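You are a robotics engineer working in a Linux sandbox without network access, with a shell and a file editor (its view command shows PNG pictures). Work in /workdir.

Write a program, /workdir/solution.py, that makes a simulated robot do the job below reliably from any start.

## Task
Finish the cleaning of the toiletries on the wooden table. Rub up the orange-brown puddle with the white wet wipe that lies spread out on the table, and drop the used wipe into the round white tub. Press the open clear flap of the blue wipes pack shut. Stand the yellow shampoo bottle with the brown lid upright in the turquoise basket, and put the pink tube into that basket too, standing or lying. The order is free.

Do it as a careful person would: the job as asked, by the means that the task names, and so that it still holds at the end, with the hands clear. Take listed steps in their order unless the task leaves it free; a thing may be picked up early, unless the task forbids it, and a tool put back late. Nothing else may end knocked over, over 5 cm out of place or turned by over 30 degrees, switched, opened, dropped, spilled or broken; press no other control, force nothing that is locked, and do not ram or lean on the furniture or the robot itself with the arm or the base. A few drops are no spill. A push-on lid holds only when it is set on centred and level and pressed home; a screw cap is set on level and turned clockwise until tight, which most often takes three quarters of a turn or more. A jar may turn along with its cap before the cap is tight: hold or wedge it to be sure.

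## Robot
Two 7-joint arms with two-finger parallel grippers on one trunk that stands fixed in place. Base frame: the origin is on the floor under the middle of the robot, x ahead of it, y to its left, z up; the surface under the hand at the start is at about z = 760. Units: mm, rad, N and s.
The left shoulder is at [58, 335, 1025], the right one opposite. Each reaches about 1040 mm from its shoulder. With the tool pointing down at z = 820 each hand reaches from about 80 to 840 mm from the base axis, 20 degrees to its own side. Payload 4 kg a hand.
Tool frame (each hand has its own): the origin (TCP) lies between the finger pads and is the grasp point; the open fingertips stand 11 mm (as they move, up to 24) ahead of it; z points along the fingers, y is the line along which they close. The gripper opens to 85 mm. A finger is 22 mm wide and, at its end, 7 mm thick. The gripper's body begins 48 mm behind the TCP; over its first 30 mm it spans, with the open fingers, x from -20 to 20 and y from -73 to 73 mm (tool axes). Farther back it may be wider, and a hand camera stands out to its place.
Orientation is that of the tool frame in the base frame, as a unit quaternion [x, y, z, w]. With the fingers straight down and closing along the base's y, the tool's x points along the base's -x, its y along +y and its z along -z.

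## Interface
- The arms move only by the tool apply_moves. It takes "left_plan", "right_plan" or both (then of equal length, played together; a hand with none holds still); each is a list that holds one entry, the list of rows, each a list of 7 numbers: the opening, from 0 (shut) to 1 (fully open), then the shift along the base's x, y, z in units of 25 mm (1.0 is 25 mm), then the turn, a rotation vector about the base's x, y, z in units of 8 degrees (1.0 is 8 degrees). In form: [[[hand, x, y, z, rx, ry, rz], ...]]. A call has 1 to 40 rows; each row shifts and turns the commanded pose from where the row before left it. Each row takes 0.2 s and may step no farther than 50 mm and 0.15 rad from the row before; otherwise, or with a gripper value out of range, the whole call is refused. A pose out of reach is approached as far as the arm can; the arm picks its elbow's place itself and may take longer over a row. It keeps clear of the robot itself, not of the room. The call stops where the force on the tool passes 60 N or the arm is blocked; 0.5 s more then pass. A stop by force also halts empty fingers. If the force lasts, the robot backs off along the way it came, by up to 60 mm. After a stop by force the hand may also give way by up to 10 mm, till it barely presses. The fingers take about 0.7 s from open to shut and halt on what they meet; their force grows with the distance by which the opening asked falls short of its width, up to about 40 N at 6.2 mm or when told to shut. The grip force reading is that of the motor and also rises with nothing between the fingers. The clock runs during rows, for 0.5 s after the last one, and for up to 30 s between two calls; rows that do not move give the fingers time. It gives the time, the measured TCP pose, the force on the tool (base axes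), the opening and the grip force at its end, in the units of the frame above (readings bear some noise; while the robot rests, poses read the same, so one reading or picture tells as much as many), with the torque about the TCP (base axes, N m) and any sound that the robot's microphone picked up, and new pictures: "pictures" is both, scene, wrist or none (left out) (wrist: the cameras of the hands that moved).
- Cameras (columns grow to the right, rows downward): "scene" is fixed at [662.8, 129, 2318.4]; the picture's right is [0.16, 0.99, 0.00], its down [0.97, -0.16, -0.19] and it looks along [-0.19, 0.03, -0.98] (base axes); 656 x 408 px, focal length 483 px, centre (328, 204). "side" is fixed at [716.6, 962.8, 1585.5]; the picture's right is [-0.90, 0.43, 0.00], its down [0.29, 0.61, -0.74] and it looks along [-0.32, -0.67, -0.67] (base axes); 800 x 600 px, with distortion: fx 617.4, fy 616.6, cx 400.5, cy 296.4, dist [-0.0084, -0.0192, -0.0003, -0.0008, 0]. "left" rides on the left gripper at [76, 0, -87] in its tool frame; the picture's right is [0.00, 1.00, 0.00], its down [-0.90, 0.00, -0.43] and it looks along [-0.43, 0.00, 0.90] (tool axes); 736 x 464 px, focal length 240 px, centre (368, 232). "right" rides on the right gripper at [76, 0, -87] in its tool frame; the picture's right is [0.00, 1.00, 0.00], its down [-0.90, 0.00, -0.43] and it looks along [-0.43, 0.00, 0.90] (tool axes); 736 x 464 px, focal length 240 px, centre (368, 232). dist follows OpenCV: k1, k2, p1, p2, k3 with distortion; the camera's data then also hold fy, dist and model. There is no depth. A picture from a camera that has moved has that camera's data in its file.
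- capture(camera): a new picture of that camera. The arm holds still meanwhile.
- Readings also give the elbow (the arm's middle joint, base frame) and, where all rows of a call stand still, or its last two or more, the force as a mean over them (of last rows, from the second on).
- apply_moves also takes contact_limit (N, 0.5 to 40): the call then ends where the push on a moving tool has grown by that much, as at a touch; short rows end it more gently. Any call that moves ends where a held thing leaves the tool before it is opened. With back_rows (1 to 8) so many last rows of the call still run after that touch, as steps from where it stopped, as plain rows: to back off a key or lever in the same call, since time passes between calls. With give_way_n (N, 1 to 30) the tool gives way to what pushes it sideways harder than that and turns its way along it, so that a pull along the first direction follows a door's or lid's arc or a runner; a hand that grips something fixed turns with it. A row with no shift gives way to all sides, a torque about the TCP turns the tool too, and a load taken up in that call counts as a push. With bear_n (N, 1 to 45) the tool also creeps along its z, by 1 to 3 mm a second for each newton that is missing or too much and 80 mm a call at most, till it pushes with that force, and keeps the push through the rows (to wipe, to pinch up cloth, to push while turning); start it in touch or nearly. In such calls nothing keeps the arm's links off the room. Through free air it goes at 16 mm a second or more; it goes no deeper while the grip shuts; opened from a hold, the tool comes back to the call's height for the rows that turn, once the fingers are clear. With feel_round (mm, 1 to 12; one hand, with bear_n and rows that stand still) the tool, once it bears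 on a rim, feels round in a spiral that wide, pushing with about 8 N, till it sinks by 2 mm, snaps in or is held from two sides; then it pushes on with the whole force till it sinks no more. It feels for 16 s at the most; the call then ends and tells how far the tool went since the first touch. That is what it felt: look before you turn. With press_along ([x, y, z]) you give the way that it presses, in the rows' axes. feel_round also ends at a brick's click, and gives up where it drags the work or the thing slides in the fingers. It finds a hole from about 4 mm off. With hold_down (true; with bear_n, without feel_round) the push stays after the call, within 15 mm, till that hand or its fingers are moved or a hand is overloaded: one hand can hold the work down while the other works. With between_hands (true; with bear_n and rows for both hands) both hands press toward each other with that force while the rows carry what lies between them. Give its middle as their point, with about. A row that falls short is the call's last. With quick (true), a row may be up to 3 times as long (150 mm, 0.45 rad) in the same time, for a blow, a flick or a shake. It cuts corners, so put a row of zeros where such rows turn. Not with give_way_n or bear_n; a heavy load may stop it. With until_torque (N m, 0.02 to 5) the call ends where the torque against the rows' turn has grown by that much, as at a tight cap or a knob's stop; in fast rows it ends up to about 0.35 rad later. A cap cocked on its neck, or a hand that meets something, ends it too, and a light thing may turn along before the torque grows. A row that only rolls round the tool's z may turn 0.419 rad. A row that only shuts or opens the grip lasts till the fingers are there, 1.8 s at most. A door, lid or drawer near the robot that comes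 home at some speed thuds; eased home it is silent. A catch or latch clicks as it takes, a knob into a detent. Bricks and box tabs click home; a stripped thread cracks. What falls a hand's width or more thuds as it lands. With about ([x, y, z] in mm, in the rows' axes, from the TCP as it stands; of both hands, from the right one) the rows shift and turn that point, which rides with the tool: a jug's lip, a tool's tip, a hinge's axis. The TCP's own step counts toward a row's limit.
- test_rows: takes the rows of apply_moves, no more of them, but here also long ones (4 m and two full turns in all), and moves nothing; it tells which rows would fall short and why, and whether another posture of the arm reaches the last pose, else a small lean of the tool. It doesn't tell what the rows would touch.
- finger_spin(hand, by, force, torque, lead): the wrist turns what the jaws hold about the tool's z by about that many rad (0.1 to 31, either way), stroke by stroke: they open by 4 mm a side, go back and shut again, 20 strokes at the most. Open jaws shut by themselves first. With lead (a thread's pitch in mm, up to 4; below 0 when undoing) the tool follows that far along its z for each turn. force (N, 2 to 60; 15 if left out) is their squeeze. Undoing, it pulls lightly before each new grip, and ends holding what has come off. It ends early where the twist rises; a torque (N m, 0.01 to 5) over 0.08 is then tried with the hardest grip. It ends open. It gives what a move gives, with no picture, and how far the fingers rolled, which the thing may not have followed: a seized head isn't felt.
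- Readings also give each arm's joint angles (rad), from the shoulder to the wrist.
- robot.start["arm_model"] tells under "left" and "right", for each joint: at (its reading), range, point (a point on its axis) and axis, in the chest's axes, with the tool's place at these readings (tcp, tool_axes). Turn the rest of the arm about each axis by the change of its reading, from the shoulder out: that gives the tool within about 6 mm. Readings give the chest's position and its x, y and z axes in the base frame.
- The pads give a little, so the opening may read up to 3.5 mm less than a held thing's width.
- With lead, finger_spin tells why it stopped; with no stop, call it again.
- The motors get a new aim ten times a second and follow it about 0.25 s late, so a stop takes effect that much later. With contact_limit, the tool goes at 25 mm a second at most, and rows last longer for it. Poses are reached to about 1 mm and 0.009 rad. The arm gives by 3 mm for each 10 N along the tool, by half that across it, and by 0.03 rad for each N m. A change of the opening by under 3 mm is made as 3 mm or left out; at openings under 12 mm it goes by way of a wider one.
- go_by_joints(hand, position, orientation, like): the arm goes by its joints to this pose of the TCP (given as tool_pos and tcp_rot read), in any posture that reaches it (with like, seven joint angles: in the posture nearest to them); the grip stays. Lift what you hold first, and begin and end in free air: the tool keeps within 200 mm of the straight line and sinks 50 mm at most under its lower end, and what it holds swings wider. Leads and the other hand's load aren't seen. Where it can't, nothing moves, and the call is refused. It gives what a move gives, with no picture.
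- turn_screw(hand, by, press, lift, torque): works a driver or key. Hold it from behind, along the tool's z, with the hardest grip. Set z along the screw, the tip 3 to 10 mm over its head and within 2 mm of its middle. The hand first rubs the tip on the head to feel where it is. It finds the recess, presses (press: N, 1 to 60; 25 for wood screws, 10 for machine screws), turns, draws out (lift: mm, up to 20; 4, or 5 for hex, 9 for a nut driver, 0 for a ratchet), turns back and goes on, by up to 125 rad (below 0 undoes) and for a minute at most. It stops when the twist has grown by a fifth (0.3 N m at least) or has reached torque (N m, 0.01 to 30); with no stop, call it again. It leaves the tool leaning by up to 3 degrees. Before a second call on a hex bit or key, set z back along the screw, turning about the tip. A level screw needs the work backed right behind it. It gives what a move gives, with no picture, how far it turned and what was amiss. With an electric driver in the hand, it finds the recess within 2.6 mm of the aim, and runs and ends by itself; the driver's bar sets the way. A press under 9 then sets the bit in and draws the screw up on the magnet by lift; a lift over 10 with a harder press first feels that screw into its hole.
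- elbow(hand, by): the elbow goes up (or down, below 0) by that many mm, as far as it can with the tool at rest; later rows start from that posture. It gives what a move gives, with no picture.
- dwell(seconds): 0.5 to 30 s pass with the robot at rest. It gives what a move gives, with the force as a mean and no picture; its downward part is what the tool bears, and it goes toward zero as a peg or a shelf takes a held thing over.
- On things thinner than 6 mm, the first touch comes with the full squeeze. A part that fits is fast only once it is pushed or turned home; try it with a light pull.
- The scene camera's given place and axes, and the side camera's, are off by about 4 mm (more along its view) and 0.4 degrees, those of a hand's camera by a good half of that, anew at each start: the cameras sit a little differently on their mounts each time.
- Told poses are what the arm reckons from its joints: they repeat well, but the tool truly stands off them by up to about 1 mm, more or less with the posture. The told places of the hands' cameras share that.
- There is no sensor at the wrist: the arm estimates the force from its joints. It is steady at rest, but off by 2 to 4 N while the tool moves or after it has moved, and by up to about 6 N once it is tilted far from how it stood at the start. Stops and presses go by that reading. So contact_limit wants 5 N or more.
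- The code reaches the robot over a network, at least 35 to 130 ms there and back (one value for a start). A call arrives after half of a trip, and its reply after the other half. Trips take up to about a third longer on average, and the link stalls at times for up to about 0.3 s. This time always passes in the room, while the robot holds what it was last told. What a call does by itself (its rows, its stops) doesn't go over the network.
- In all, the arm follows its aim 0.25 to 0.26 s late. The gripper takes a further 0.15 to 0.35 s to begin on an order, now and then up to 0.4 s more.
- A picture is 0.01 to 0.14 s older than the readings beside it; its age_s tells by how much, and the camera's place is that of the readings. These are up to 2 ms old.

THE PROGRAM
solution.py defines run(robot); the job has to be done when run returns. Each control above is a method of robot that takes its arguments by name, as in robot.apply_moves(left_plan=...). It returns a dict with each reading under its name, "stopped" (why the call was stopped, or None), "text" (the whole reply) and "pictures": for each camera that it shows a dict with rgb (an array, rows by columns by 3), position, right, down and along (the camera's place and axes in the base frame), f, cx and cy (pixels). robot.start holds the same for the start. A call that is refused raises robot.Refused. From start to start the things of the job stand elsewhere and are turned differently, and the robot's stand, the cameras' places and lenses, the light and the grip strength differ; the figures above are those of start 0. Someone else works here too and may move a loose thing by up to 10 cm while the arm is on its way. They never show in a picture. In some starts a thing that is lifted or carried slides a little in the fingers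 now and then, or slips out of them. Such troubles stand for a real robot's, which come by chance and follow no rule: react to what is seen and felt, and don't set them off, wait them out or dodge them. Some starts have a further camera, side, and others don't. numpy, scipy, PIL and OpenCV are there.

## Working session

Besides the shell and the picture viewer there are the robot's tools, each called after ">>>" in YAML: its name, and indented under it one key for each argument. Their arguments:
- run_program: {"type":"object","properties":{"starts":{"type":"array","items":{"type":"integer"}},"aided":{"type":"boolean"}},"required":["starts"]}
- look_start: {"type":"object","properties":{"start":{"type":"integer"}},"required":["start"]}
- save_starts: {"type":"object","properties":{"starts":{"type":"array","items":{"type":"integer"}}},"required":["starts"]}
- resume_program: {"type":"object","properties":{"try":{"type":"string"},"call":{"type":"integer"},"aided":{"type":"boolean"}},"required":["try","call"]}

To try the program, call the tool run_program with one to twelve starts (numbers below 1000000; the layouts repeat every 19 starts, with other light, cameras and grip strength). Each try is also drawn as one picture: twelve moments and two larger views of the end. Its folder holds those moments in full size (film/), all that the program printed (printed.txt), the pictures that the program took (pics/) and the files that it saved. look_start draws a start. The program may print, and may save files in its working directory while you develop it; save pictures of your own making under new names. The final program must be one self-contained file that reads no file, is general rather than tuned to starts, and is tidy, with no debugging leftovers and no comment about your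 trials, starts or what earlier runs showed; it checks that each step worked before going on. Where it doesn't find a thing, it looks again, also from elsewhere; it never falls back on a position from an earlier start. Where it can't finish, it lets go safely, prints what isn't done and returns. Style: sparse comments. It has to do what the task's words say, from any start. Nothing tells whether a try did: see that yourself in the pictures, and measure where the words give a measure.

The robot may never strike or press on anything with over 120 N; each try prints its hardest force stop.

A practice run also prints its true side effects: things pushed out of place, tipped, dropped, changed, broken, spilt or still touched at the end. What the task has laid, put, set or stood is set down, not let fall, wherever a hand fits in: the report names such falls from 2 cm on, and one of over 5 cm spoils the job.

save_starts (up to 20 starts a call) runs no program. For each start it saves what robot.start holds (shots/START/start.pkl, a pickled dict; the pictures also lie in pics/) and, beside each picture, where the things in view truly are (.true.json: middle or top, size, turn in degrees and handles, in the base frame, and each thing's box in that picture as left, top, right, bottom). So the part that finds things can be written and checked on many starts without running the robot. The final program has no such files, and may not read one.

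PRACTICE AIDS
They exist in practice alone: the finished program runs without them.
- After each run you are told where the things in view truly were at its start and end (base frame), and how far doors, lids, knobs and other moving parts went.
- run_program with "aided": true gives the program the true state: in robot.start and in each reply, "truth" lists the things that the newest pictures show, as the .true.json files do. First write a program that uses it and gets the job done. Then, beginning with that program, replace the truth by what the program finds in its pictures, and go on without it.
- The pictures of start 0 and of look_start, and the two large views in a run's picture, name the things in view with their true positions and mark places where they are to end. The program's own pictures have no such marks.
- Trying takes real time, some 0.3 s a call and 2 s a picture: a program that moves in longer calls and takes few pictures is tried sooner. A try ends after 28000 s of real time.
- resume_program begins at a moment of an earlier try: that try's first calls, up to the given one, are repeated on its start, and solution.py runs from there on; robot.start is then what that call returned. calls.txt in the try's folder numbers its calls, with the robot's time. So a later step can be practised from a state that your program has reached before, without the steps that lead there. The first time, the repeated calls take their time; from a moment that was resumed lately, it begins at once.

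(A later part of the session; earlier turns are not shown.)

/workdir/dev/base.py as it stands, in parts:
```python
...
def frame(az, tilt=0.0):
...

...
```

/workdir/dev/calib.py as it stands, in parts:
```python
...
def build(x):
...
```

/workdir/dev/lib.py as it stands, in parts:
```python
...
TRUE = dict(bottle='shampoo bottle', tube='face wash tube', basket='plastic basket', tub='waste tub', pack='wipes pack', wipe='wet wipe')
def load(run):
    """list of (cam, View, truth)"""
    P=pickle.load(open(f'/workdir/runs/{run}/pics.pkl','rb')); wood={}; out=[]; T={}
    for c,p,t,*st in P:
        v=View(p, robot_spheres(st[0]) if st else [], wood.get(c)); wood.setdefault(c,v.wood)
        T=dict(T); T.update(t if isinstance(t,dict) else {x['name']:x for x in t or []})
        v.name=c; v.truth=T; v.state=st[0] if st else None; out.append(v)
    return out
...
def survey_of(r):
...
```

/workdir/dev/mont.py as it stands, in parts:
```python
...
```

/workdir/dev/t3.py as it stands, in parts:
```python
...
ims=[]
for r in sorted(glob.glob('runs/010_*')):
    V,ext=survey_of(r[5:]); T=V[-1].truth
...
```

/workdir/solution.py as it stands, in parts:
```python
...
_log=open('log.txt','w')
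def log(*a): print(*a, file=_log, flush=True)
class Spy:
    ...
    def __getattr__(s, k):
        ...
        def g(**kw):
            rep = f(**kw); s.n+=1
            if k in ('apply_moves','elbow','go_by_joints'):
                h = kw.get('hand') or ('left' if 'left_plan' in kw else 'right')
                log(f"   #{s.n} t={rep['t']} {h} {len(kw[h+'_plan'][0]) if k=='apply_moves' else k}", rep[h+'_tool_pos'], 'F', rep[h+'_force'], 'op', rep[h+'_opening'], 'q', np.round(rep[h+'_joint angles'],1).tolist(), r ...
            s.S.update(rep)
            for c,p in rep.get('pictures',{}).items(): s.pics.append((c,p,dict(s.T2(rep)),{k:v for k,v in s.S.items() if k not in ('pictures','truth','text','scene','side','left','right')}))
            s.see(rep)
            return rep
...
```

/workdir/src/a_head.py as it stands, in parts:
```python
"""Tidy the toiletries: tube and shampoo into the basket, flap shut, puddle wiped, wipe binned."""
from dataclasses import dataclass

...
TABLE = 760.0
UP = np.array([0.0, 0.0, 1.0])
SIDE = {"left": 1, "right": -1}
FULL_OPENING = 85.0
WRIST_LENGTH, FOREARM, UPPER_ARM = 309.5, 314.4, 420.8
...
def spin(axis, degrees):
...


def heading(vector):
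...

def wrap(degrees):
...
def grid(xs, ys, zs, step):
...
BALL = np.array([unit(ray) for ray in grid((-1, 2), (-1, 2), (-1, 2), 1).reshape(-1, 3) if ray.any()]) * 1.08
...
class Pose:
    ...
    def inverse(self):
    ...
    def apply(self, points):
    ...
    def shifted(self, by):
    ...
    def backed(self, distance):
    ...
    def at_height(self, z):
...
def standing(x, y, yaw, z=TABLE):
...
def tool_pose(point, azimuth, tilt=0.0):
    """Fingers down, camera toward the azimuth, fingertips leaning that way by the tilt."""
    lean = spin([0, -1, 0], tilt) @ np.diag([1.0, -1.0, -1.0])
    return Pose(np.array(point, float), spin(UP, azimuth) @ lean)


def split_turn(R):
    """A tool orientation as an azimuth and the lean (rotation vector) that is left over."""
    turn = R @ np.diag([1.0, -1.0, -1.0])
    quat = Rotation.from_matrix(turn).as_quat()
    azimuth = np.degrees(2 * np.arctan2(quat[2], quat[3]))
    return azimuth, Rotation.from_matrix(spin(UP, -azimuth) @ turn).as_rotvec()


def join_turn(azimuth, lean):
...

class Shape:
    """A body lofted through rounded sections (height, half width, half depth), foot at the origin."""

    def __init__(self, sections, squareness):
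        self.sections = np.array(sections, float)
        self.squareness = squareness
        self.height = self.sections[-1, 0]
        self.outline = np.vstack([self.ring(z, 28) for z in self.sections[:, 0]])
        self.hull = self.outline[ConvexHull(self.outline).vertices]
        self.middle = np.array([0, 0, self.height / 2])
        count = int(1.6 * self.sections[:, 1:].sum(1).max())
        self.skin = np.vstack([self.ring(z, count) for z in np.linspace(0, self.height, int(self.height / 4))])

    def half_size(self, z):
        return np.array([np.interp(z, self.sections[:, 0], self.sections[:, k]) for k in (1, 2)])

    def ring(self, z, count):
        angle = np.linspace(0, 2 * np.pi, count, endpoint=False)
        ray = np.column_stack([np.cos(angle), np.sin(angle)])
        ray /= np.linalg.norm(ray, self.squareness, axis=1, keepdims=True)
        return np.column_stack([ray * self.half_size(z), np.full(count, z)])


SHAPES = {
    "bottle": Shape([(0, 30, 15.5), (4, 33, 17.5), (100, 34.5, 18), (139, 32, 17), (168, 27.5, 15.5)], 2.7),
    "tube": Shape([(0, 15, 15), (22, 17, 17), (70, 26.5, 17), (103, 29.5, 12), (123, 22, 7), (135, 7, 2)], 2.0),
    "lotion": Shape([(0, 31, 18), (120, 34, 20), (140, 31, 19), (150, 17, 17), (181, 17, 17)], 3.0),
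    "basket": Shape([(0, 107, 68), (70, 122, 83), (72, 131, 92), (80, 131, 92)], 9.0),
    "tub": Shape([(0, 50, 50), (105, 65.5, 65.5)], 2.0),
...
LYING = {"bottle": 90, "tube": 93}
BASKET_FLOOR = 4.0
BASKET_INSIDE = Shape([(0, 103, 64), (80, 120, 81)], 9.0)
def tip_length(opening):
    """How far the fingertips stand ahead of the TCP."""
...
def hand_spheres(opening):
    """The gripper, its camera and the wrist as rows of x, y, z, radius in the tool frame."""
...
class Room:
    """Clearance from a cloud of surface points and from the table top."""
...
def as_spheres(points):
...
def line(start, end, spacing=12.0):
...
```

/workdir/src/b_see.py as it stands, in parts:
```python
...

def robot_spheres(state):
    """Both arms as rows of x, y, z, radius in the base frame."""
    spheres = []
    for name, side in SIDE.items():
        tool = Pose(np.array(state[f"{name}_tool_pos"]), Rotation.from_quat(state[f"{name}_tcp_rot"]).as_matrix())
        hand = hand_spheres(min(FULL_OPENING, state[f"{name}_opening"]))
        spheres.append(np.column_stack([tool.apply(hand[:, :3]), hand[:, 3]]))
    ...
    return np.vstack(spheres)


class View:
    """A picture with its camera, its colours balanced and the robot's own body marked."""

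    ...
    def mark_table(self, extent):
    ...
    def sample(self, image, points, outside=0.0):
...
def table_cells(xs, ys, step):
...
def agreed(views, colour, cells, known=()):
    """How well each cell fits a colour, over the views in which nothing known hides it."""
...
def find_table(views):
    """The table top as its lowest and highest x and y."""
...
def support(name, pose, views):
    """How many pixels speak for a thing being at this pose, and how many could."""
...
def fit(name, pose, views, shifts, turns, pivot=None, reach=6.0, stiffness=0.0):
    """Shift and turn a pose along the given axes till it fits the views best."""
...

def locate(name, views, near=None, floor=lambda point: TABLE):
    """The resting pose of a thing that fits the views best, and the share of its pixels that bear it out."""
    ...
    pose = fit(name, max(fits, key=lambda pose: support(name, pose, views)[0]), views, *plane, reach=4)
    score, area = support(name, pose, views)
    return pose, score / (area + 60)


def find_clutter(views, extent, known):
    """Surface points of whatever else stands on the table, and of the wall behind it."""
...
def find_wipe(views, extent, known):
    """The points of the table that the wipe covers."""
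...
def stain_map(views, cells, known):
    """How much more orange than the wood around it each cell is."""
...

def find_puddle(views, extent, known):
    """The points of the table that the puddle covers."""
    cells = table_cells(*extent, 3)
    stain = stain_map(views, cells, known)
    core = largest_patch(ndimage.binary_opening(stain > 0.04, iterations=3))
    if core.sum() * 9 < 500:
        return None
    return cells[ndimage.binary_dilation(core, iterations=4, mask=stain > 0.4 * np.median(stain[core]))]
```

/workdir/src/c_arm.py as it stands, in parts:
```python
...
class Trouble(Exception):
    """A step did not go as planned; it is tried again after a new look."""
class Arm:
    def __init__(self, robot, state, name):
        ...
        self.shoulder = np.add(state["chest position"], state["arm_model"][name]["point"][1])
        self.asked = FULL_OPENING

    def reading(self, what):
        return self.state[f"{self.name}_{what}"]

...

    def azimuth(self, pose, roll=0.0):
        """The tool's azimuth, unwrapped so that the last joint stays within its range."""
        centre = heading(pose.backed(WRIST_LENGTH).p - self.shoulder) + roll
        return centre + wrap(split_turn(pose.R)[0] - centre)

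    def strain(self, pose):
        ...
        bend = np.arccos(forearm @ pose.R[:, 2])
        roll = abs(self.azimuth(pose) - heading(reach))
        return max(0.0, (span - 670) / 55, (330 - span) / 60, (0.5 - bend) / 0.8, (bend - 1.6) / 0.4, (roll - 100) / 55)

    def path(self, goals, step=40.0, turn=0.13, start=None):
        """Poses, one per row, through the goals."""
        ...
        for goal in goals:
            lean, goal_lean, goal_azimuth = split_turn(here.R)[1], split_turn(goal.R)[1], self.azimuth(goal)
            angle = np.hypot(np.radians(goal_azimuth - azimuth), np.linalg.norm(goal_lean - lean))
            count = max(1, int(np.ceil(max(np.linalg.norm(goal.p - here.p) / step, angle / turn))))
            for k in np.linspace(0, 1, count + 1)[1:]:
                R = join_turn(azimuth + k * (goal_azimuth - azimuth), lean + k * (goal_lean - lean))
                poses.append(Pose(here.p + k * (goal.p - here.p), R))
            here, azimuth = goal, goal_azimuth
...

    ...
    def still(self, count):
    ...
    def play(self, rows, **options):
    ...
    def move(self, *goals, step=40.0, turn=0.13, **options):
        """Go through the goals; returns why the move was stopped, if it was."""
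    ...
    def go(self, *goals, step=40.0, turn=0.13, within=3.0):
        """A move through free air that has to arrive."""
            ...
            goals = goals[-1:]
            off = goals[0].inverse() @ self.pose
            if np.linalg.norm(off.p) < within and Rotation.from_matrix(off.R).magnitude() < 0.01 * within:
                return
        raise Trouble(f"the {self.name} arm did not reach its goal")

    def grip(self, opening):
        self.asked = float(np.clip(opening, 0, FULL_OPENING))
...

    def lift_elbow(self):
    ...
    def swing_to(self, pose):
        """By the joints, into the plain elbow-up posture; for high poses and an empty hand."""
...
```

View /workdir/dev/m1.png

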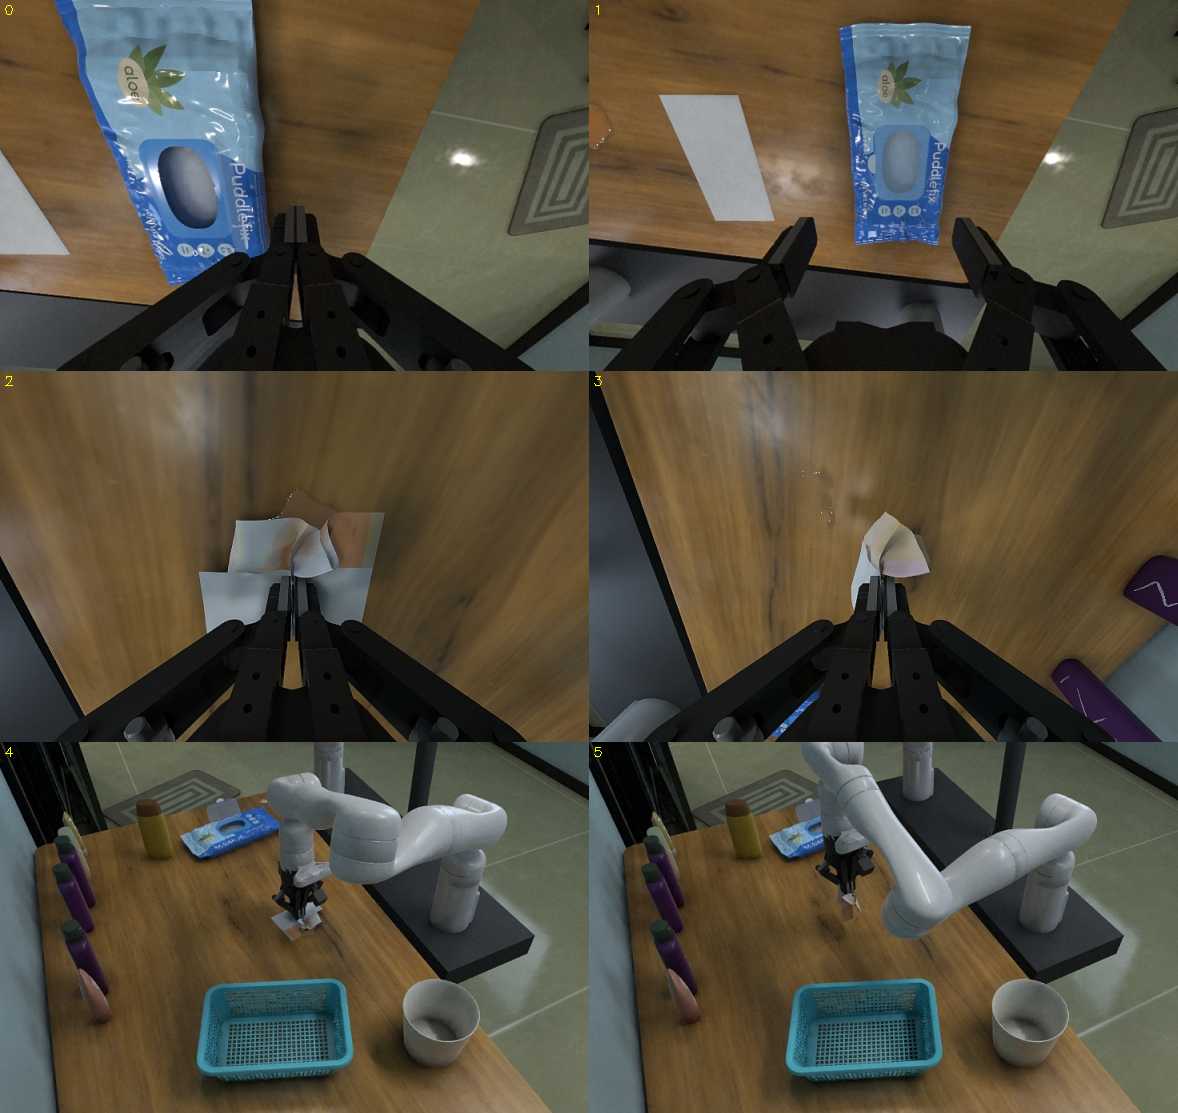

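```bash
cd /workdir && python - <<'E'
s=open('src/a_head.py').read()
a=s.index('def split_turn'); b=s.index('class Shape')
s=s[:a]+'''def twist(R):
    """The azimuth of a tool orientation."""
    return np.degrees(np.arctan2(R[1, 0] + R[0, 1], R[0, 0] - R[1, 1]))


def lean(R):
    """What is left of a tool orientation without its azimuth, as a rotation vector."""
    return Rotation.from_matrix(spin(UP, -twist(R)) @ R @ DOWNWARD).as_rotvec()


def angle_between(a, b):
    return np.degrees(np.arccos(np.clip((np.trace(a.T @ b) - 1) / 2, -1, 1)))


'''+s[b:]
s=s.replace('''    lean = spin([0, -1, 0], tilt) @ np.diag([1.0, -1.0, -1.0])
    return Pose(np.array(point, float), spin(UP, azimuth) @ lean)''','''    return Pose(np.array(point, float), spin(UP, azimuth) @ spin([0, -1, 0], tilt) @ DOWNWARD)''')
s=s.replace('''SIDE = {''','''DOWNWARD = np.diag([1.0, -1.0, -1.0])
SIDE = {''')
open('src/a_head.py','w').write(s)

s=open('src/b_see.py').read()
a=s.index('def robot_spheres'); b=s.index('class View')
s=s[:a]+s[b:]
a=s.index('def find_puddle')
s=s[:a]+'''def find_puddle(views, extent, known):
    """The points of the table that the puddle covers."""
    cells = table_cells(*extent, 3)
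    stain = stain_map(views, cells, known)
    broad = ndimage.grey_opening(stain, 7)
    if broad.max() < 0.045:
        return None
    labels = ndimage.label(ndimage.binary_opening(stain > 0.45 * broad.max(), iterations=2))[0]
    return cells[labels == labels.flat[broad.argmax()]]


def face_pack(pose, views):
    """The pack's pose with x toward its light end, which puts the hinge on the right."""
    ends = [pose.apply(grid((x - 20, x + 20), (-30, 30), (28, 29), 5).reshape(-1, 3)) for x in (85, -85)]
    depth = [np.mean([view.sample(view.hsv[..., 1], end, np.nan) for view in views], 1) for end in ends]
    return pose if np.nansum(depth[0] - depth[1]) < 0 else Pose(pose.p, pose.R @ spin(UP, 180))


def flap_angle(pack, views):
    """How far the flap stands open, going by where its white tab is."""
    angles = np.arange(0, 176, 5)
    scores = []
    for angle in angles:
        tab, *beside = (pack.apply(HINGE + grid((x - 6, x + 7), (TAB - 3, TAB + 4), (0, 1), 3).reshape(-1, 3)
                                   @ spin([1, 0, 0], angle).T) for x in (0, -27, 27))
        scores.append(agreed(views, "pale", tab).mean() - agreed(views, "pale", np.vstack(beside)).mean())
    return angles[np.argmax(scores)]
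'''
s=s.replace('''def locate(name, views, near=None, floor=lambda point: TABLE):''','''def locate(name, views, near=None, floor=lambda point: TABLE):''')
s=s.replace('''    score, area = support(name, pose, views)
    return pose, score / (area + 60)
''','''    return pose, trust(name, pose, views)


def trust(name, pose, views):
    score, area = support(name, pose, views)
    return score / (area + 60)
''')
open('src/b_see.py','w').write(s)
s=open('src/a_head.py').read()
s=s.replace("BASKET_FLOOR = 4.0","HINGE, TAB = np.array([0, -28, 37.0]), 65\nBASKET_FLOOR = 4.0")
open('src/a_head.py','w').write(s)

s=open('src/c_arm.py').read()
s=s.replace("return centre + wrap(split_turn(pose.R)[0] - centre)","return centre + wrap(twist(pose.R) - centre)")
s=s.replace("roll = abs(self.azimuth(pose) - heading(reach))","roll = abs(wrap(twist(pose.R) - heading(reach)))")
s=s.replace('''            lean, goal_lean, goal_azimuth = split_turn(here.R)[1], split_turn(goal.R)[1], self.azimuth(goal)
            angle = np.hypot(np.radians(goal_azimuth - azimuth), np.linalg.norm(goal_lean - lean))''','''            first, last, goal_azimuth = lean(here.R), lean(goal.R), self.azimuth(goal)
            angle = np.hypot(np.radians(goal_azimuth - azimuth), np.linalg.norm(last - first))''')
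s=s.replace('''                R = join_turn(azimuth + k * (goal_azimuth - azimuth), lean + k * (goal_lean - lean))
''','''                leaning = Rotation.from_rotvec(first + k * (last - first)).as_matrix()
                R = spin(UP, azimuth + k * (goal_azimuth - azimuth)) @ leaning @ DOWNWARD
''')
s=s.replace('''    def azimuth(self''','''    def spheres(self):
        """The whole arm as rows of x, y, z, radius in the base frame."""
        hand = hand_spheres(min(FULL_OPENING, self.reading("opening")))
        joints = np.array([self.shoulder, self.reading("elbow"), self.pose.backed(WRIST_LENGTH).p])
        links = np.vstack([np.linspace(a, b, 12) for a, b in zip(joints, joints[1:])])
        return np.vstack([np.column_stack([self.pose.apply(hand[:, :3]), hand[:, 3]]),
                          np.column_stack([links, np.full(len(links), 66)])])

    def azimuth(self''')
s=s.replace('''            off = goals[0].inverse() @ self.pose
            if np.linalg.norm(off.p) < within and Rotation.from_matrix(off.R).magnitude() < 0.01 * within:
                return
''','''            if np.linalg.norm(goals[0].p - self.pose.p) < within and angle_between(goals[0].R, self.pose.R) < within * 0.6:
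                return
''')
s=s.replace('''    def grip(self''','''    def touch_down(self, expected, beyond):
        """Lower the tool till it touches; a stop well above the expected height is felt for again."""
        for _ in range(3):
            before = self.pose.p[2]
            stopped = self.move(expected.shifted(-beyond * UP), step=4, contact_limit=6)
            if not stopped or self.pose.p[2] < expected.p[2] + 4 or before - self.pose.p[2] < 4:
                break
        return bool(stopped)

    def heard_click(self):
        return any("heard" in line and "click" in line for line in self.state["text"].splitlines())

    def grip(self''')
open('src/c_arm.py','w').write(s)
E
cat > src/d_plan.py <<'E'


# ---------------------------------------------------------------- planning

GRIP_HEIGHTS = {"bottle": (110, 122, 95), "tube": (95, 80, 65)}
GRIP_ASKEW = {"bottle": (0, -12, 12), "tube": (0, -10, 10, -20, 20, -28, 28, -36, 36)}
GRIP_ASKEW_COST = {"bottle": 20, "tube": 50}
HOVER = 75.0
OVER_RIM = 125.0


@dataclass
class Grasp:
    arm: Arm
    approach: Pose  # the tool in the frame of the thing, before the jaws shut
    held: Pose  # the same once the jaws have squared the thing up
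    width: float
    opening: float
    cost: float


def crowding(gap, wanted, least):
    return np.inf if gap < least else (max(0.0, wanted - gap) / (wanted - least)) ** 2


def camera_below(tool):
    return max(0.0, -tool.R[2, 0])


def grip_frames(name):
    for askew in GRIP_ASKEW[name]:
        for flat, base in ((True, 90), (True, 270), (False, 0), (False, 180)):
            if not flat and abs(askew) > 20:
                continue
            for roll in np.arange(-75, 76, 7.5):
                square = spin(UP, base - 90) @ spin([0, 1, 0], roll) @ np.diag([-1.0, 1.0, -1.0])
                turned = spin(UP, askew) @ square
                for rank, height in enumerate(GRIP_HEIGHTS[name]):
                    cost = 0.15 * rank + (0 if flat else 0.8) + abs(askew) / GRIP_ASKEW_COST[name]
                    back = 8 if name == "bottle" else 2
                    held = Pose(height * UP, square if flat else turned)
                    yield Pose(height * UP, turned).backed(back), held.backed(back), cost


def find_grasps(arms, name, pose, room):
    """Clear and reachable grasps of a thing, best first."""
    shape = SHAPES[name]
    itself = Room([pose.apply(shape.skin)])
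    found = []
    for approach, held, cost in grip_frames(name):
        tool = pose @ approach
        if tool.R[2, 2] > -0.33 or abs(tool.R[2, 1]) > 0.6 or max(camera_below(tool), camera_below(held)) > 0.65:
            continue
        width = np.ptp(shape.ring(held.p[2], 28) @ held.R[:, 1])
        raised = max(0.0, TABLE + 2 + tip_length(width) * -tool.R[2, 2] + 11 * abs(tool.R[2, 0]) - tool.p[2])
        tool, approach, held = tool.shifted(raised * UP), *(p.shifted(raised * pose.R[2]) for p in (approach, held))
        strains = [max(arm.strain(p) for p in (tool.backed(HOVER), tool, tool.shifted(OVER_RIM * UP))) for arm in arms]
        if min(strains) >= 1:
            continue
        way_in = line(tool.backed(HOVER), tool)
        near = shape.skin[abs(shape.skin[:, 2] - approach.p[2]) < 25]
        opening = min(FULL_OPENING, np.ptp(near @ approach.R[:, 1]) + 22)
        hand = hand_spheres(opening)
        cost += crowding(itself.gap(way_in, hand), 8, 3)
        if np.isfinite(cost):
            cost += 3 * crowding(room.gap(way_in, hand), 22, 4)
        if np.isfinite(cost) and room.gap([tool], hand_spheres(width), TABLE) > 0.5:
            cost += 0.5 * (1 + tool.R[2, 2]) + 3 * tool.R[2, 1] ** 2 + camera_below(tool) + camera_below(held)
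            found += [Grasp(arm, approach, held, width, opening, cost + strain ** 2 + arm.distrust(tool))
                      for arm, strain in zip(arms, strains) if strain < 1]
    return sorted(found, key=lambda grasp: grasp.cost)


def find_place(grasp, name, spots, room, start, limit=np.inf):
    """The best upright pose among the spots (position, cost) for a thing held in this grasp."""
    shape, arm = SHAPES[name], grasp.arm
    options = []
    for yaw in range(0, 360, 15):
        turned = Pose(np.zeros(3), spin(UP, yaw))
        for position, spot_cost in spots:
            tool = (turned @ grasp.held).shifted(position)
            strain = arm.strain(tool)
            if strain < 1:
                strain = max(strain, arm.strain(tool.backed(HOVER)), arm.strain(tool.shifted(OVER_RIM * UP)))
            if strain < 1:
                swing = abs(arm.azimuth(tool) - arm.azimuth(start))
                options.append((spot_cost + strain ** 2 + swing / 600 + arm.distrust(tool), turned.shifted(position)))
    best = limit, None
    body, hand = as_spheres(shape.outline), hand_spheres(min(grasp.opening, grasp.width + 20))
    for cost, pose in sorted(options, key=lambda option: option[0]):
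        if cost >= best[0]:
            break
        tool = pose @ grasp.held
        above = tool.shifted(OVER_RIM * UP)
        cost += 3 * crowding(room.gap(line(pose, pose.shifted(100 * UP), 25), body), 30, 9)
        if cost < best[0]:
            sweep = line(tool, above, 20) + line(tool, tool.backed(HOVER), 20)
            cost += 3 * crowding(room.gap(sweep, hand, TABLE - 10), 24, 6)
        if cost < best[0] and max(map(arm.strain, arm.path([above], 80, 0.3, start.at_height(above.p[2]))[1:])) < 1.1:
            best = cost, pose
    return best


def plan_transfer(arms, name, pose, spots, room):
    """The grasp of the cheapest pair of a grasp and a place."""
    best, chosen, tried = np.inf, None, 0
    for grasp in find_grasps(arms, name, pose, room):
        tried += chosen is not None
        if grasp.cost >= best or tried > 25:
            break
        cost, place = find_place(grasp, name, spots, room, pose @ grasp.approach, best - grasp.cost)
        if place is not None:
            best, chosen = grasp.cost + cost, grasp
    return chosen


def basket_spots(basket, name):
    """Places on the basket's floor; the tube keeps to an end to leave room for the bottle."""
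    spots = []
    for x in (-72, -55, -30, 0, 30, 55, 72):
        for y in (-25, 0, 25):
            cost = abs(y) / 100 + ((72 - abs(x)) / 50 if name == "tube" else 0)
            spots.append((basket.apply([x, y, BASKET_FLOOR]), cost))
    return spots


def best_stance(arms, points, azimuths, room, opening, rise=0.0):
    """The arm and tool orientation that serve all these TCP points with most ease and room."""
    hand, options = hand_spheres(opening), []
    for azimuth in azimuths:
        for tilt in (0, 15, -15, 30):
            tools = [tool_pose(point, azimuth, tilt) for point in points]
            sweep = [pose for tool in tools for pose in line(tool, tool.shifted(rise * UP), 20)]
            cost = 3 * crowding(room.gap(sweep, hand), 25, 2) + abs(tilt) / 10
            for arm in arms:
                strain = max(map(arm.strain, sweep))
                swing = abs(arm.azimuth(tools[0]) - arm.azimuth(arm.pose)) / 900
                if strain < 1 and np.isfinite(cost):
                    options.append((cost + strain ** 2 + swing + arm.distrust(tools[0]), arm, tools[0].R))
    if not options:
        raise Trouble("no room for the hand")
    return min(options, key=lambda option: option[0])[1:]


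def route(arm, goal, room, spheres, margin=25.0):
    """Waypoints to a goal: straight if that is clear, else over the top, as low as is clear."""
    here = arm.pose
    wanted = min(margin, room.gap([here, goal], spheres, TABLE - 25) - 1)
    low = max(here.p[2], goal.p[2])
    choices = [[goal]] + [[here.at_height(z), goal.at_height(z), goal] for z in np.arange(low, low + 260, 15)]
    best = -np.inf, None
    for waypoints in choices:
        gap = room.gap(arm.path(waypoints, 15, 0.08), spheres, TABLE - 25)
        if len(waypoints) > 1:
            crossing = room.gap(arm.path(waypoints[1:2], 15, 0.08, waypoints[0]), spheres, TABLE - 25)
            gap = min(gap, crossing - (margin - wanted))
        if gap >= wanted:
            return waypoints
        if gap > best[0]:
            best = gap, waypoints
    if best[0] < min(3.0, wanted):
        raise Trouble("no clear way for the hand")
    return best[1]
E
python - <<'E'
s=open('/workdir/src/c_arm.py').read()
s=s.replace('''        self.asked = FULL_OPENING

''','''        self.asked = FULL_OPENING
        self.missed = []

''')
s=s.replace('''    def path(self''','''    def distrust(self, pose):
        """A cost for poses like those that this arm has failed to reach."""
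        return sum(2 * np.exp(-(angle_between(pose.R, miss.R) / 25) ** 2 - (np.linalg.norm(pose.p - miss.p) / 200) ** 2)
                   for miss in self.missed)

    def path(self''')
s=s.replace('''        raise Trouble(f"the {self.name} arm did not reach its goal")''','''        self.missed.append(goals[0])
        raise Trouble(f"the {self.name} arm did not reach its goal")''')
open('/workdir/src/c_arm.py','w').write(s)
E
cat > src/e_cell.py <<'E'


# ---------------------------------------------------------------- what is where

TRUSTED = 0.3
LOOKOUTS = (((410, 330, 1110), 15, 18), ((480, 330, 1090), 28, 50))  # place, turn inward, tilt
FURTHER_LOOKOUTS = (((560, 130, 1110), 0, 35), ((600, 400, 1110), 60, 35))


class Cell:
    """The robot and what it has seen of the table."""

    def __init__(self, robot):
        self.robot = robot
        self.state = dict(robot.start)
        self.cameras = list(robot.start["pictures"])
        self.arms = [Arm(robot, self.state, name) for name in SIDE]
        self.wood = {}
        self.extent = self.clutter = self.wipe = self.puddle = None
        self.things = {}
        self.views = []
        self.flap_pressed = self.rubbed = self.binned = False

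    def look(self, *cameras):
        body = np.vstack([arm.spheres() for arm in self.arms])
        views = []
        for camera in cameras or self.cameras:
            view = View(self.robot.capture(camera=camera)["pictures"][camera], body, self.wood.get(camera))
            self.wood[camera] = view.wood
            if self.extent is not None:
                view.mark_table(self.extent)
            views.append(view)
        return views

    def lookout(self, arm, place, inward, tilt):
        return tool_pose(np.multiply(place, [1, arm.side, 1]), -inward * arm.side, tilt)

    def withdraw(self, arm):
        """Take an empty hand up and back to its lookout."""
        if arm.pose.p[2] < 1060:
            here = arm.pose
            arm.move(here.at_height(max(here.p[2], 1000)), here.at_height(1070).shifted([min(0, 650 - here.p[0]) / 2, 0, 0]))
        arm.asked = FULL_OPENING
        home = self.lookout(arm, *LOOKOUTS[-1])
        if np.linalg.norm(home.p - arm.pose.p) > 5 or angle_between(home.R, arm.pose.R) > 3:
            arm.swing_to(home)
        if arm.reading("opening") < FULL_OPENING - 3:
            arm.grip(FULL_OPENING)

    def survey(self, thorough=False):
        """Look the whole table over with both hands empty, and find everything on it anew."""
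        for arm in self.arms:
            self.withdraw(arm)
        views = self.look()
        for arm in self.arms:
            for lookout in LOOKOUTS[:1] + (FURTHER_LOOKOUTS if thorough else ()):
                arm.move(self.lookout(arm, *lookout))
                views += self.look(arm.name)
            arm.move(self.lookout(arm, *LOOKOUTS[-1]))
        if self.extent is None:
            self.extent = find_table(views)
            for view in views:
                view.mark_table(self.extent)
        self.views, self.things = views, {}
        for name in ("basket", "pack", "tub", "bottle", "tube"):
            self.find(name, views)
        if "tube" in self.things:
            self.find("lotion", views, self.things["tube"].p)
        self.wipe = find_wipe(views, self.extent, self.bodies())
        known = self.bodies() + ([] if self.wipe is None else [self.wipe])
        self.clutter = find_clutter(views, self.extent, known)
        if not self.rubbed:
            self.puddle = find_puddle(views, self.extent, known)

    def find(self, name, views, near=None):
        """Look for a thing in these views and note its pose; False if it is not there."""
        pose, share = locate(name, views, near, self.floor if name in GRIP_HEIGHTS else lambda point: TABLE)
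        if share < TRUSTED:
            return False
        if name == "pack":
            pose = face_pack(pose, views)
        elif name in self.things and pose.R[:, 0] @ self.things[name].R[:, 0] < 0:
            pose = Pose(pose.p, pose.R @ spin(UP, 180))
        self.things[name] = pose
        return True

    def stayed(self, name, views, leeway):
        """Look for a thing where it was last seen; True if it has hardly moved since."""
        before = self.things[name]
        if not self.find(name, views, before.apply(SHAPES[name].middle)):
            raise Trouble(f"lost sight of the {name}")
        now = self.things[name]
        turned = 0 if name == "tub" else angle_between(now.R, before.R)
        return np.linalg.norm(now.p - before.p) < leeway and turned < leeway

    def in_basket(self, point):
        return "basket" in self.things and (abs(self.things["basket"].inverse().apply(point)[:2]) < [118, 80]).all()

    def floor(self, point):
        return TABLE + BASKET_FLOOR * self.in_basket(point)

    def bodies(self):
        return [pose.apply(SHAPES[name].hull) for name, pose in self.things.items()]

    def room(self, without=None, arm=None):
        """All that a hand has to keep clear of; with an arm given, the other arm as well."""
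        clouds = [self.clutter] + [pose.apply(SHAPES[name].skin) for name, pose in self.things.items() if name != without]
        if "basket" in self.things:
            clouds.append(self.things["basket"].apply(BASKET_INSIDE.skin))
        if "pack" in self.things and without != "pack" and not self.flap_pressed:
            clouds.append(self.things["pack"].apply(HINGE + OPEN_FLAP))
        for other in self.arms if arm else ():
            if other is not arm:
                clouds += [ball[:3] + ball[3] * BALL for ball in other.spheres()]
        return Room(clouds)

    def travel(self, arm, goal, load=np.zeros((0, 4)), without=None, step=40.0):
        spheres = np.vstack([hand_spheres(max(arm.asked, min(FULL_OPENING, arm.reading("opening")))), load])
        arm.go(*route(arm, goal, self.room(without, arm), spheres), step=step)

    def need(self, *names):
        for name in names:
            if name not in self.things:
                raise Trouble(f"the {name} was not found")
E
python - <<'E'
s=open('/workdir/src/a_head.py').read()
s=s.replace("BASKET_FLOOR = 4.0","OPEN_FLAP = grid((-48, 49), (0, 70), (0, 1), 6).reshape(-1, 3) @ spin([1, 0, 0], 120).T\nBASKET_FLOOR = 4.0")
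open('/workdir/src/a_head.py','w').write(s)
E
cat > src/f_steps.py <<'E'


# ---------------------------------------------------------------- tube and bottle

def is_in_basket(cell, name):
    if name not in cell.things:
        return False
    pose = cell.things[name]
    return cell.in_basket(pose.apply(SHAPES[name].middle)) and (name == "tube" or pose.R[2, 2] > 0.98)


def seen_hold(cell, name, grasp, views):
    """How the thing lies in the fingers now, as the tool's pose in its frame."""
    tool = grasp.arm.pose
    expected = tool @ grasp.held.inverse()
    sinking = -UP + tool.R[2, 1] * tool.R[:, 1]
    guesses = [Pose(tool.p + spin(tool.R[:, 1], turn) @ (expected.p - tool.p) + slide * sinking,
                    spin(tool.R[:, 1], turn) @ expected.R) for slide in (0, 12, 24, 36, 48) for turn in range(-90, 91, 15)]
    guess = max(guesses, key=lambda pose: support(name, pose, views)[0])
    pose = fit(name, guess, views, tool.R.T, tool.R.T[1:2], tool.p)
    pose = fit(name, pose, views, tool.R.T, tool.R.T[1:2], tool.p, reach=3)
    if grasp.arm.reading("opening") < 4 or trust(name, pose, views) < TRUSTED:
        raise Trouble(f"the {name} is not in the fingers")
    if angle_between(pose.R, expected.R) < 4:
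        pose = fit(name, Pose(pose.p, expected.R), views, tool.R.T, np.zeros((0, 3)), reach=3)
    return pose.inverse() @ tool


def pick_up(cell, name):
    cell.need(name, "basket")
    grasp = plan_transfer(cell.arms, name, cell.things[name], basket_spots(cell.things["basket"], name), cell.room(name))
    if grasp is None:
        raise Trouble(f"no way to take hold of the {name}")
    arm = grasp.arm
    arm.asked = grasp.opening
    cell.travel(arm, (cell.things[name] @ grasp.approach).backed(HOVER))
    arm.lift_elbow()
    if not cell.stayed(name, cell.look(), 12):
        raise Trouble(f"the {name} has been moved")
    tool = cell.things[name] @ grasp.approach
    arm.go(tool.backed(HOVER - 15), tool, step=20)
    arm.grip(0)
    if abs(arm.reading("opening") - grasp.width) > 10:
        raise Trouble(f"the fingers missed the {name}")
    arm.go(tool.shifted(45 * UP), step=15)
    held = seen_hold(cell, name, grasp, cell.look())
    slid = np.linalg.norm(held.p - grasp.held.p)
    grasp.held = held
    if slid > 15 and cell.things[name].R[2, 2] > 0.98:
        set_down(grasp, tool.shifted(slid * UP), 30)
        raise Trouble(f"the {name} slid in the fingers")
    return grasp


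def set_down(grasp, tool, beyond):
    """Lower what is held till it stands, let go and back the hand away."""
    arm = grasp.arm
    touched = arm.touch_down(tool, beyond)
    if touched and arm.pose.p[2] > tool.p[2] + 45:
        arm.go(arm.pose.at_height(tool.p[2] + OVER_RIM), step=15)
        return False
    arm.grip(min(grasp.opening, grasp.width + 20))
    arm.move(arm.pose.backed(HOVER), step=15)
    return True


def put_in_basket(cell, name):
    grasp = pick_up(cell, name)
    arm = grasp.arm
    for _ in range(6):
        spots = basket_spots(cell.things["basket"], name)
        place = find_place(grasp, name, spots, cell.room(name, arm), arm.pose)[1]
        if place is None:
            raise Trouble(f"no place for the {name} in the basket")
        body = np.vstack([SHAPES[name].outline, SHAPES[name].ring(0, 28) - 20 * UP])
        cell.travel(arm, (place @ grasp.held).shifted(OVER_RIM * UP), as_spheres(grasp.held.inverse().apply(body)), name, 30)
        arm.lift_elbow()
        views = cell.look()
        held, grasp.held = grasp.held, seen_hold(cell, name, grasp, views)
        steady = np.linalg.norm(held.p - grasp.held.p) < 8 and angle_between(held.R, grasp.held.R) < 4
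        if cell.stayed("basket", views, 8) and steady and set_down(grasp, place @ grasp.held, 20):
            return
    raise Trouble(f"the {name} could not be set down")


# ---------------------------------------------------------------- the flap

def is_flap_shut(cell):
    return cell.flap_pressed and "pack" in cell.things and flap_angle(cell.things["pack"], cell.views) < 20


def shut_flap(cell):
    cell.need("pack")

    def fingertips_at(across, height):
        return cell.things["pack"].apply(HINGE + [0, across, height + tip_length(0)])

    sweep = [(-60, 35), (-10, 35), (10, 35), (30, 28), (45, 15), (50, 10)]
    yaw = heading(cell.things["pack"].R[:, 0])
    arm, R = best_stance(cell.arms, [fingertips_at(*at) for at in sweep], (yaw, yaw + 180), cell.room("pack"), 0, 110)
    arm.asked = FULL_OPENING
    cell.travel(arm, Pose(fingertips_at(-30, 110), R))
    if not cell.stayed("pack", cell.look(), 8):
        raise Trouble("the pack has been moved")
    arm.grip(0)
    arm.go(Pose(fingertips_at(-60, 90), R), Pose(fingertips_at(*sweep[0]), R), step=20)
    arm.go(*(Pose(fingertips_at(*at), R) for at in sweep[1:]), step=10)
    arm.move(Pose(fingertips_at(50, -12), R), step=3, contact_limit=6)
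    for force in (12, 25, 42):
        if arm.heard_click():
            break
        arm.play(arm.still(6), bear_n=force)
    cell.flap_pressed = True
    arm.move(Pose(fingertips_at(50, 110), R), step=25)


# ---------------------------------------------------------------- puddle and wipe

PINCH_OPENING = 60.0
HANGING_WIPE = grid((-45, 46), (-30, 31), (30, 111), 15).reshape(-1, 3)


def spread(points):
    """The middle, the heading of the long side and both half sides of a patch of the table."""
    (x, y), sides, angle = cv2.minAreaRect(points[:, :2].astype(np.float32))
    return np.array([x, y, TABLE]), angle + 90 * (sides[1] > sides[0]), np.sort(sides)[::-1] / 2


def is_wipe_binned(cell):
    return cell.binned and cell.wipe is None


def pinch_wipe(cell, arms):
    if cell.wipe is None:
        raise Trouble("the wipe was not found")
    middle, yaw, _ = spread(cell.wipe)
    touch = middle + tip_length(PINCH_OPENING) * UP
    arm, R = best_stance(arms, [touch], (yaw - 90, yaw + 90), cell.room(), PINCH_OPENING, 130)
    arm.asked = PINCH_OPENING
    cell.travel(arm, Pose(touch + 110 * UP, R))
    arm.lift_elbow()
    wipe = find_wipe(cell.look(), cell.extent, cell.bodies())
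    if wipe is None or np.linalg.norm(spread(wipe)[0] - middle) > 15:
        raise Trouble("the wipe has been moved")
    arm.go(Pose(touch + 25 * UP, R), step=25)
    if not arm.touch_down(Pose(touch, R), 10):
        raise Trouble("the fingers did not meet the table")
    rows = arm.still(3)
    arm.asked = 0.0
    arm.play(rows + arm.still(4), bear_n=8)
    arm.go(Pose(touch + 130 * UP, R), step=20)
    if arm.reading("opening") < 0.6:
        raise Trouble("the fingers missed the wipe")
    return arm


def rub(cell, arm, patch, crosswise):
    """Press the wipe on the table and work it to and fro over the whole patch."""
    middle, yaw, half = spread(patch)
    if crosswise:
        yaw, half = yaw + 90, half[::-1]
    half = half + 6
    lanes = np.linspace(-half[1], half[1], 1 + int(np.ceil(2 * half[1] / 15)))
    corners = [[end * half[0] * (-1) ** k, lane, tip_length(0)] for k, lane in enumerate(lanes) for end in (-1, 1)]
    points = standing(*middle[:2], yaw).apply(corners)
    R = best_stance([arm], points, range(0, 360, 15), cell.room(), 0, 130)[1]
    cell.travel(arm, Pose(points[0] + 125 * UP, R), as_spheres(HANGING_WIPE))
    arm.go(Pose(points[0] + 22 * UP, R), step=20)
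    if not arm.touch_down(Pose(points[0] + 2 * UP, R), 10):
        raise Trouble("the wipe did not meet the table")
    cell.rubbed = True
    strokes = [Pose(point, R) for point in points]
    stopped = arm.play(arm.still(2) + arm.rows(arm.path(strokes[1:], 15, start=strokes[0])), bear_n=8)["stopped"]
    arm.go(Pose(arm.pose.p, R).at_height(TABLE + 150), step=20)
    if stopped or arm.reading("opening") < 0.6:
        raise Trouble("the rubbing was cut short")


def stain_left(cell, arm):
    """Step back with the wipe and see which points around the puddle are still stained."""
    middle = spread(cell.puddle)[0]
    azimuth = twist(arm.pose.R)
    cell.travel(arm, tool_pose(middle + spin(UP, azimuth) @ [-130, 0, 190], azimuth, 20), as_spheres(HANGING_WIPE))
    cells = table_cells(middle[0] + [-150, 150], middle[1] + [-150, 150], 3)
    stain = stain_map(cell.look(), cells, cell.bodies() + [arm.pose.p + HANGING_WIPE * [1.2, 1.8, -1]])
    close = cKDTree(cell.puddle).query(cells)[0] < 25
    return cells[ndimage.binary_opening(stain > 0.04) & close]


def bin_wipe(cell, arm):
    for _ in range(4):
        inside = cell.things["tub"].p + 100 * UP
        R = best_stance([arm], [inside], range(0, 360, 15), cell.room(), 45, 130)[1]
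        cell.travel(arm, Pose(inside + 130 * UP, R), as_spheres(HANGING_WIPE), step=30)
        if cell.stayed("tub", cell.look(), 8):
            break
    if arm.reading("opening") < 0.6:
        raise Trouble("the wipe is not in the fingers")
    inside = cell.things["tub"].p + 100 * UP
    arm.go(Pose(inside + 120 * UP, R), Pose(inside, R), step=12)
    arm.grip(45)
    arm.play(arm.still(3))
    cell.binned = True
    arm.go(Pose(inside + 130 * UP, R), step=20)


def clean_up(cell):
    cell.need("tub")
    if cell.puddle is None:
        raise Trouble("the puddle was not found")
    arm = pinch_wipe(cell, cell.arms[:1])
    for turn in range(5):
        if cell.clean:
            break
        rub(cell, arm, cell.puddle, turn % 2)
        cell.clean = len(stain_left(cell, arm)) == 0 and turn > 0
    bin_wipe(cell, arm)


# ---------------------------------------------------------------- the job

STEPS = (
    ("the pink tube is not in the basket", partial(is_in_basket, name="tube"), partial(put_in_basket, name="tube")),
    ("the shampoo does not stand in the basket", partial(is_in_basket, name="bottle"), partial(put_in_basket, name="bottle")),
    ("the flap is not shut", is_flap_shut, shut_flap),
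    ("the wipe is not in the tub", is_wipe_binned, clean_up),
)
ATTEMPTS = 6


def let_go(cell):
    for arm in cell.arms:
        if arm.asked == 0 or arm.pose.p[2] < 1000:
            arm.grip(max(arm.asked, arm.reading("opening") + 20))
            arm.move(arm.pose.backed(HOVER), step=20)


def run(robot):
    cell = Cell(robot)
    attempts = dict.fromkeys(STEPS, 0)
    thorough = False
    while True:
        cell.survey(thorough)
        undone = [step for step in STEPS if not step[1](cell)]
        step = next((step for step in undone if attempts[step] < ATTEMPTS), None)
        if step is None:
            break
        attempts[step] += 1
        thorough = False
        try:
            step[2](cell)
        except (Trouble, robot.Refused) as trouble:
            print(f"Looking again: {trouble}.")
            let_go(cell)
            thorough = True
    for step in undone:
        print(f"Not done: {step[0]}.")
E
sed -i 's/^from dataclasses import dataclass$/from dataclasses import dataclass\nfrom functools import partial/' src/a_head.py
sed -i 's/self.flap_pressed = self.rubbed = self.binned = False/self.flap_pressed = self.rubbed = self.clean = self.binned = False/' src/e_cell.py
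cat > dev/probe.py <<'E'


# ---- DEV ----
import time, pickle, traceback
_log=open('log.txt','w')
def log(*a): print(*a, file=_log, flush=True)
_TRUE = dict(bottle='shampoo bottle', tube='face wash tube', basket='plastic basket', tub='waste tub', pack='wipes pack', wipe='wet wipe')
class Spy:
    def __init__(s, robot):
        s.r = robot; s.start = robot.start; s.Refused = robot.Refused; s.T = {}; s.n=0; s.see(robot.start); s.pics=[]; s.S=dict(robot.start)
    def see(s, rep):
        for t in rep.get('truth', []):
            n = t['name']; o = s.T.get(n); s.T[n] = t
            if o and n in list(_TRUE.values())+['wipes pack flap'] and (np.linalg.norm(np.subtract(o['centre'], t['centre'])) > 1.5 or abs(o.get('yaw',0)-t.get('yaw',0))>1 or o.get('tilt')!=t.get('tilt')):
                log('      TRUE', n, o['centre'], '->', t['centre'], t.get('yaw'), t.get('tilt'), t.get('now',''))
    def __getattr__(s, k):
        f = getattr(s.r, k)
        def g(**kw):
            rep = f(**kw); s.n+=1; s.S.update(rep)
            if k in ('apply_moves','elbow','go_by_joints'):
                h = kw.get('hand') or ('left' if 'left_plan' in kw else 'right')
                log(f"   #{s.n} t={rep['t']} {h[0]} {len(kw[h+'_plan'][0]) if k=='apply_moves' else k}", np.round(rep[h+'_tool_pos']).astype(int).tolist(), 'F', np.round(rep[h+'_force']).astype(int).tolist(), 'op', rep[h+'_opening'], 'q', np.round(rep[h+'_joint angles'],1).tolist(), rep['stopped'] or '', [l for l in rep['text'].split('\n') if 'heard' in l] or '')
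            s.see(rep)
            for c,p in rep.get('pictures',{}).items(): s.pics.append((c,p,dict(s.T),{k:v for k,v in s.S.items() if k not in ('pictures','truth','text')},s.n))
            return rep
        return g
_spy=None
def _truth(n):
    t=_spy.T.get(_TRUE.get(n))
    return (t['centre'],t.get('yaw'),t.get('tilt')) if t else ''
def _show(n,pose):
    mid={'bottle':73,'tube':73}.get(n,0)
    return '%s yaw %.0f tilt %.0f'%(pose.apply([0,0,mid]).round().tolist(), heading(pose.R[:,0]), np.degrees(np.arccos(np.clip(pose.R[2,2],-1,1))))
def _wrap(name, after):
    f=globals()[name]
    def g(*a,**k):
        t0=time.time(); r=f(*a,**k); after(r,time.time()-t0,*a,**k); return r
    globals()[name]=g
_wrap('locate', lambda r,dt,n,*a,**k: log('  SEE',n,_show(n,r[0]) if r[0] is not None else None,'q%.2f'%r[1],'| true',_truth(n),'pic',len(_spy.pics)))
_wrap('seen_hold', lambda r,dt,cell,n,g,v: log('  HOLD',n,'held',g.held.p.round(),'->',r.p.round(),'rot %.1f'%angle_between(r.R,g.held.R),_show(n,g.arm.pose@r.inverse()),'q%.2f'%trust(n,g.arm.pose@r.inverse(),v),'| true',_truth(n),'pic',len(_spy.pics)))
_wrap('plan_transfer', lambda g,dt,arms,n,pose,*a: log('PLAN',n,*((g.arm.name,'cost %.2f h %.0f w %.0f az %.0f tilt %.0f cam %.2f'%(g.cost,g.held.p[2],g.width,twist((pose@g.approach).R),np.degrees(np.arccos(-(pose@g.approach).R[2,2])),(pose@g.approach).R[2,0])) if g else ('NONE',)),'dt %.1f'%dt))
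_wrap('flap_angle', lambda r,dt,*a: log('  FLAP',r,_spy.T.get('wipes pack flap',{}).get('now')))
_wrap('find_wipe', lambda r,dt,*a: log('  WIPE',None if r is None else (r.mean(0).round(),len(r)*9),_truth('wipe')))
_wrap('find_puddle', lambda r,dt,*a: log('  PUDDLE',None if r is None else (r.mean(0).round(),len(r)*9)))
_wrap('stain_left', lambda r,dt,*a: log('  STAIN',len(r)*9,'pic',len(_spy.pics)))
_run=run
def run(robot):
    global _spy, STEPS, print
    _spy=Spy(robot); STEPS=tuple(STEPS[i] for i in _ONLY)
    _print=print
    def print(*a): _print(*a) if a[0].__class__ is str and not a[0].startswith(' ') else None; 
    try: _run(_spy)
    finally: pickle.dump(_spy.pics, open('pics.pkl','wb'))
E
python - <<'E'
s=open('/workdir/dev/probe.py').read()
a=s.index("    global _spy, STEPS, print"); b=s.index("    try: _run")
s=s[:a]+"    global _spy, STEPS\n    _spy=Spy(robot); STEPS=tuple(STEPS[i] for i in _ONLY)\n"+s[b:]
s=s.replace("def log(*a): print(*a, file=_log, flush=True)","import builtins\ndef log(*a): builtins.print(*a, file=_log, flush=True)\ndef print(*a): builtins.print(*a); log('PRINT',*a)")
open('/workdir/dev/probe.py','w').write(s)
E
cat > dev/build.sh <<'E'
#!/bin/bash
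# usage: build.sh            -> final;  build.sh 0,1,2 [extra.py] -> dev with these steps
cd /workdir
cat src/*.py > solution.py
if [ -n "$1" ]; then cat dev/probe.py >> solution.py; echo "_ONLY=($1,)" >> solution.py; [ -n "$2" ] && cat $2 >> solution.py; fi
python -m py_compile solution.py && wc -l solution.py
E
chmod +x dev/build.sh; dev/build.sh 0,1,2
python - <<'E'
s=open('/workdir/dev/lib.py').read()
s=s.replace("robot_spheres(st[0]) if st else []","np.vstack([Arm(None,st[0],n).spheres() for n in SIDE]) if st else []")
open('/workdir/dev/lib.py','w').write(s)
E
cat > dev/t6.py <<'E'
from lib import *
import types
for r in sorted(glob.glob('runs/010_*')):
    V,ext=survey_of(r[5:]); T=V[-1].truth
    c=Cell(types.SimpleNamespace(start=dict(V[-1].state,pictures={})))
    c.extent=ext
    for n in ("basket","pack","tub","bottle","tube"): c.find(n,V)
    c.find('lotion',V,c.things['tube'].p); w=find_wipe(V,ext,c.bodies()); c.clutter=find_clutter(V,ext,c.bodies()+[w]); pud=find_puddle(V,ext,c.bodies()+[w])
    out=[r[-2:],'pack %.0f flap %d pud %d'%(heading(c.things['pack'].R[:,0]),flap_angle(c.things['pack'],V),len(pud)*9)]
    for n in ('tube','bottle'):
        t0=time.time(); pose=c.things[n]; sp=basket_spots(c.things['basket'],n)
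        g=plan_transfer(c.arms,n,pose,sp,c.room(n)); tool=pose@g.approach
        cost,place=find_place(g,n,sp,c.room(n),tool); c.things[n]=place
        out.append('| %s %s %.2f+%.2f h%.0f w%.0f az%.0f tilt%.0f cam%.1f %.1fs'%(n,g.arm.name,g.cost,cost,g.held.p[2],g.width,twist(tool.R),np.degrees(np.arccos(-tool.R[2,2])),tool.R[2,0],time.time()-t0))
    print(*out,flush=True)
E
python dev/t6.py
```

```text
1213 solution.py
27 pack 10 flap 60 pud 3825 | tube left 1.51+0.37 h96 w26 az-57 tilt68 cam0.9 1.3s | bottle right 0.25+0.12 h114 w35 az72 tilt60 cam0.9 1.2s
28 pack 10 flap 90 pud 3708 | tube left 0.79+0.36 h96 w26 az-65 tilt68 cam0.9 1.7s | bottle right 0.24+0.04 h115 w35 az37 tilt53 cam0.8 0.8s
31 pack 10 flap 60 pud 3843 | tube left 1.24+0.35 h96 w26 az-56 tilt68 cam0.9 1.2s | bottle left 0.21+0.10 h115 w35 az-60 tilt53 cam0.8 1.2s
32 pack 10 flap 120 pud 3852 | tube left 0.78+0.34 h96 w26 az-62 tilt53 cam0.8 2.3s | bottle right 0.21+0.07 h115 w35 az54 tilt53 cam0.8 1.2s
33 pack 10 flap 95 pud 3726 | tube left 0.90+0.34 h96 w26 az-58 tilt53 cam0.8 1.3s | bottle left 0.21+0.03 h115 w35 az11 tilt53 cam0.8 1.4s
34 pack 10 flap 125 pud 3825 | tube left 0.73+0.34 h96 w26 az-63 tilt68 cam0.9 1.7s | bottle left 0.21+0.05 h115 w35 az-58 tilt53 cam0.8 0.8s
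35 pack 10 flap 125 pud 3735 | tube left 0.86+0.34 h96 w26 az-59 tilt53 cam0.8 2.2s | bottle left 0.21+0.05 h115 w35 az16 tilt53 cam0.8 0.9s
36 pack 10 flap 90 pud 3780 | tube left 0.91+0.46 h96 w26 az-63 tilt60 cam0.9 3.0s | bottle left 0.35+0.04 h127 w35 az-94 tilt53 cam0.8 2.9s
37 pack 10 flap 100 pud 3690 | tube left 1.05+0.35 h96 w26 az-56 tilt53 cam0.8 4.8s | bottle left 0.28+0.06 h115 w35 az46 tilt53 cam0.8 1.5s
```

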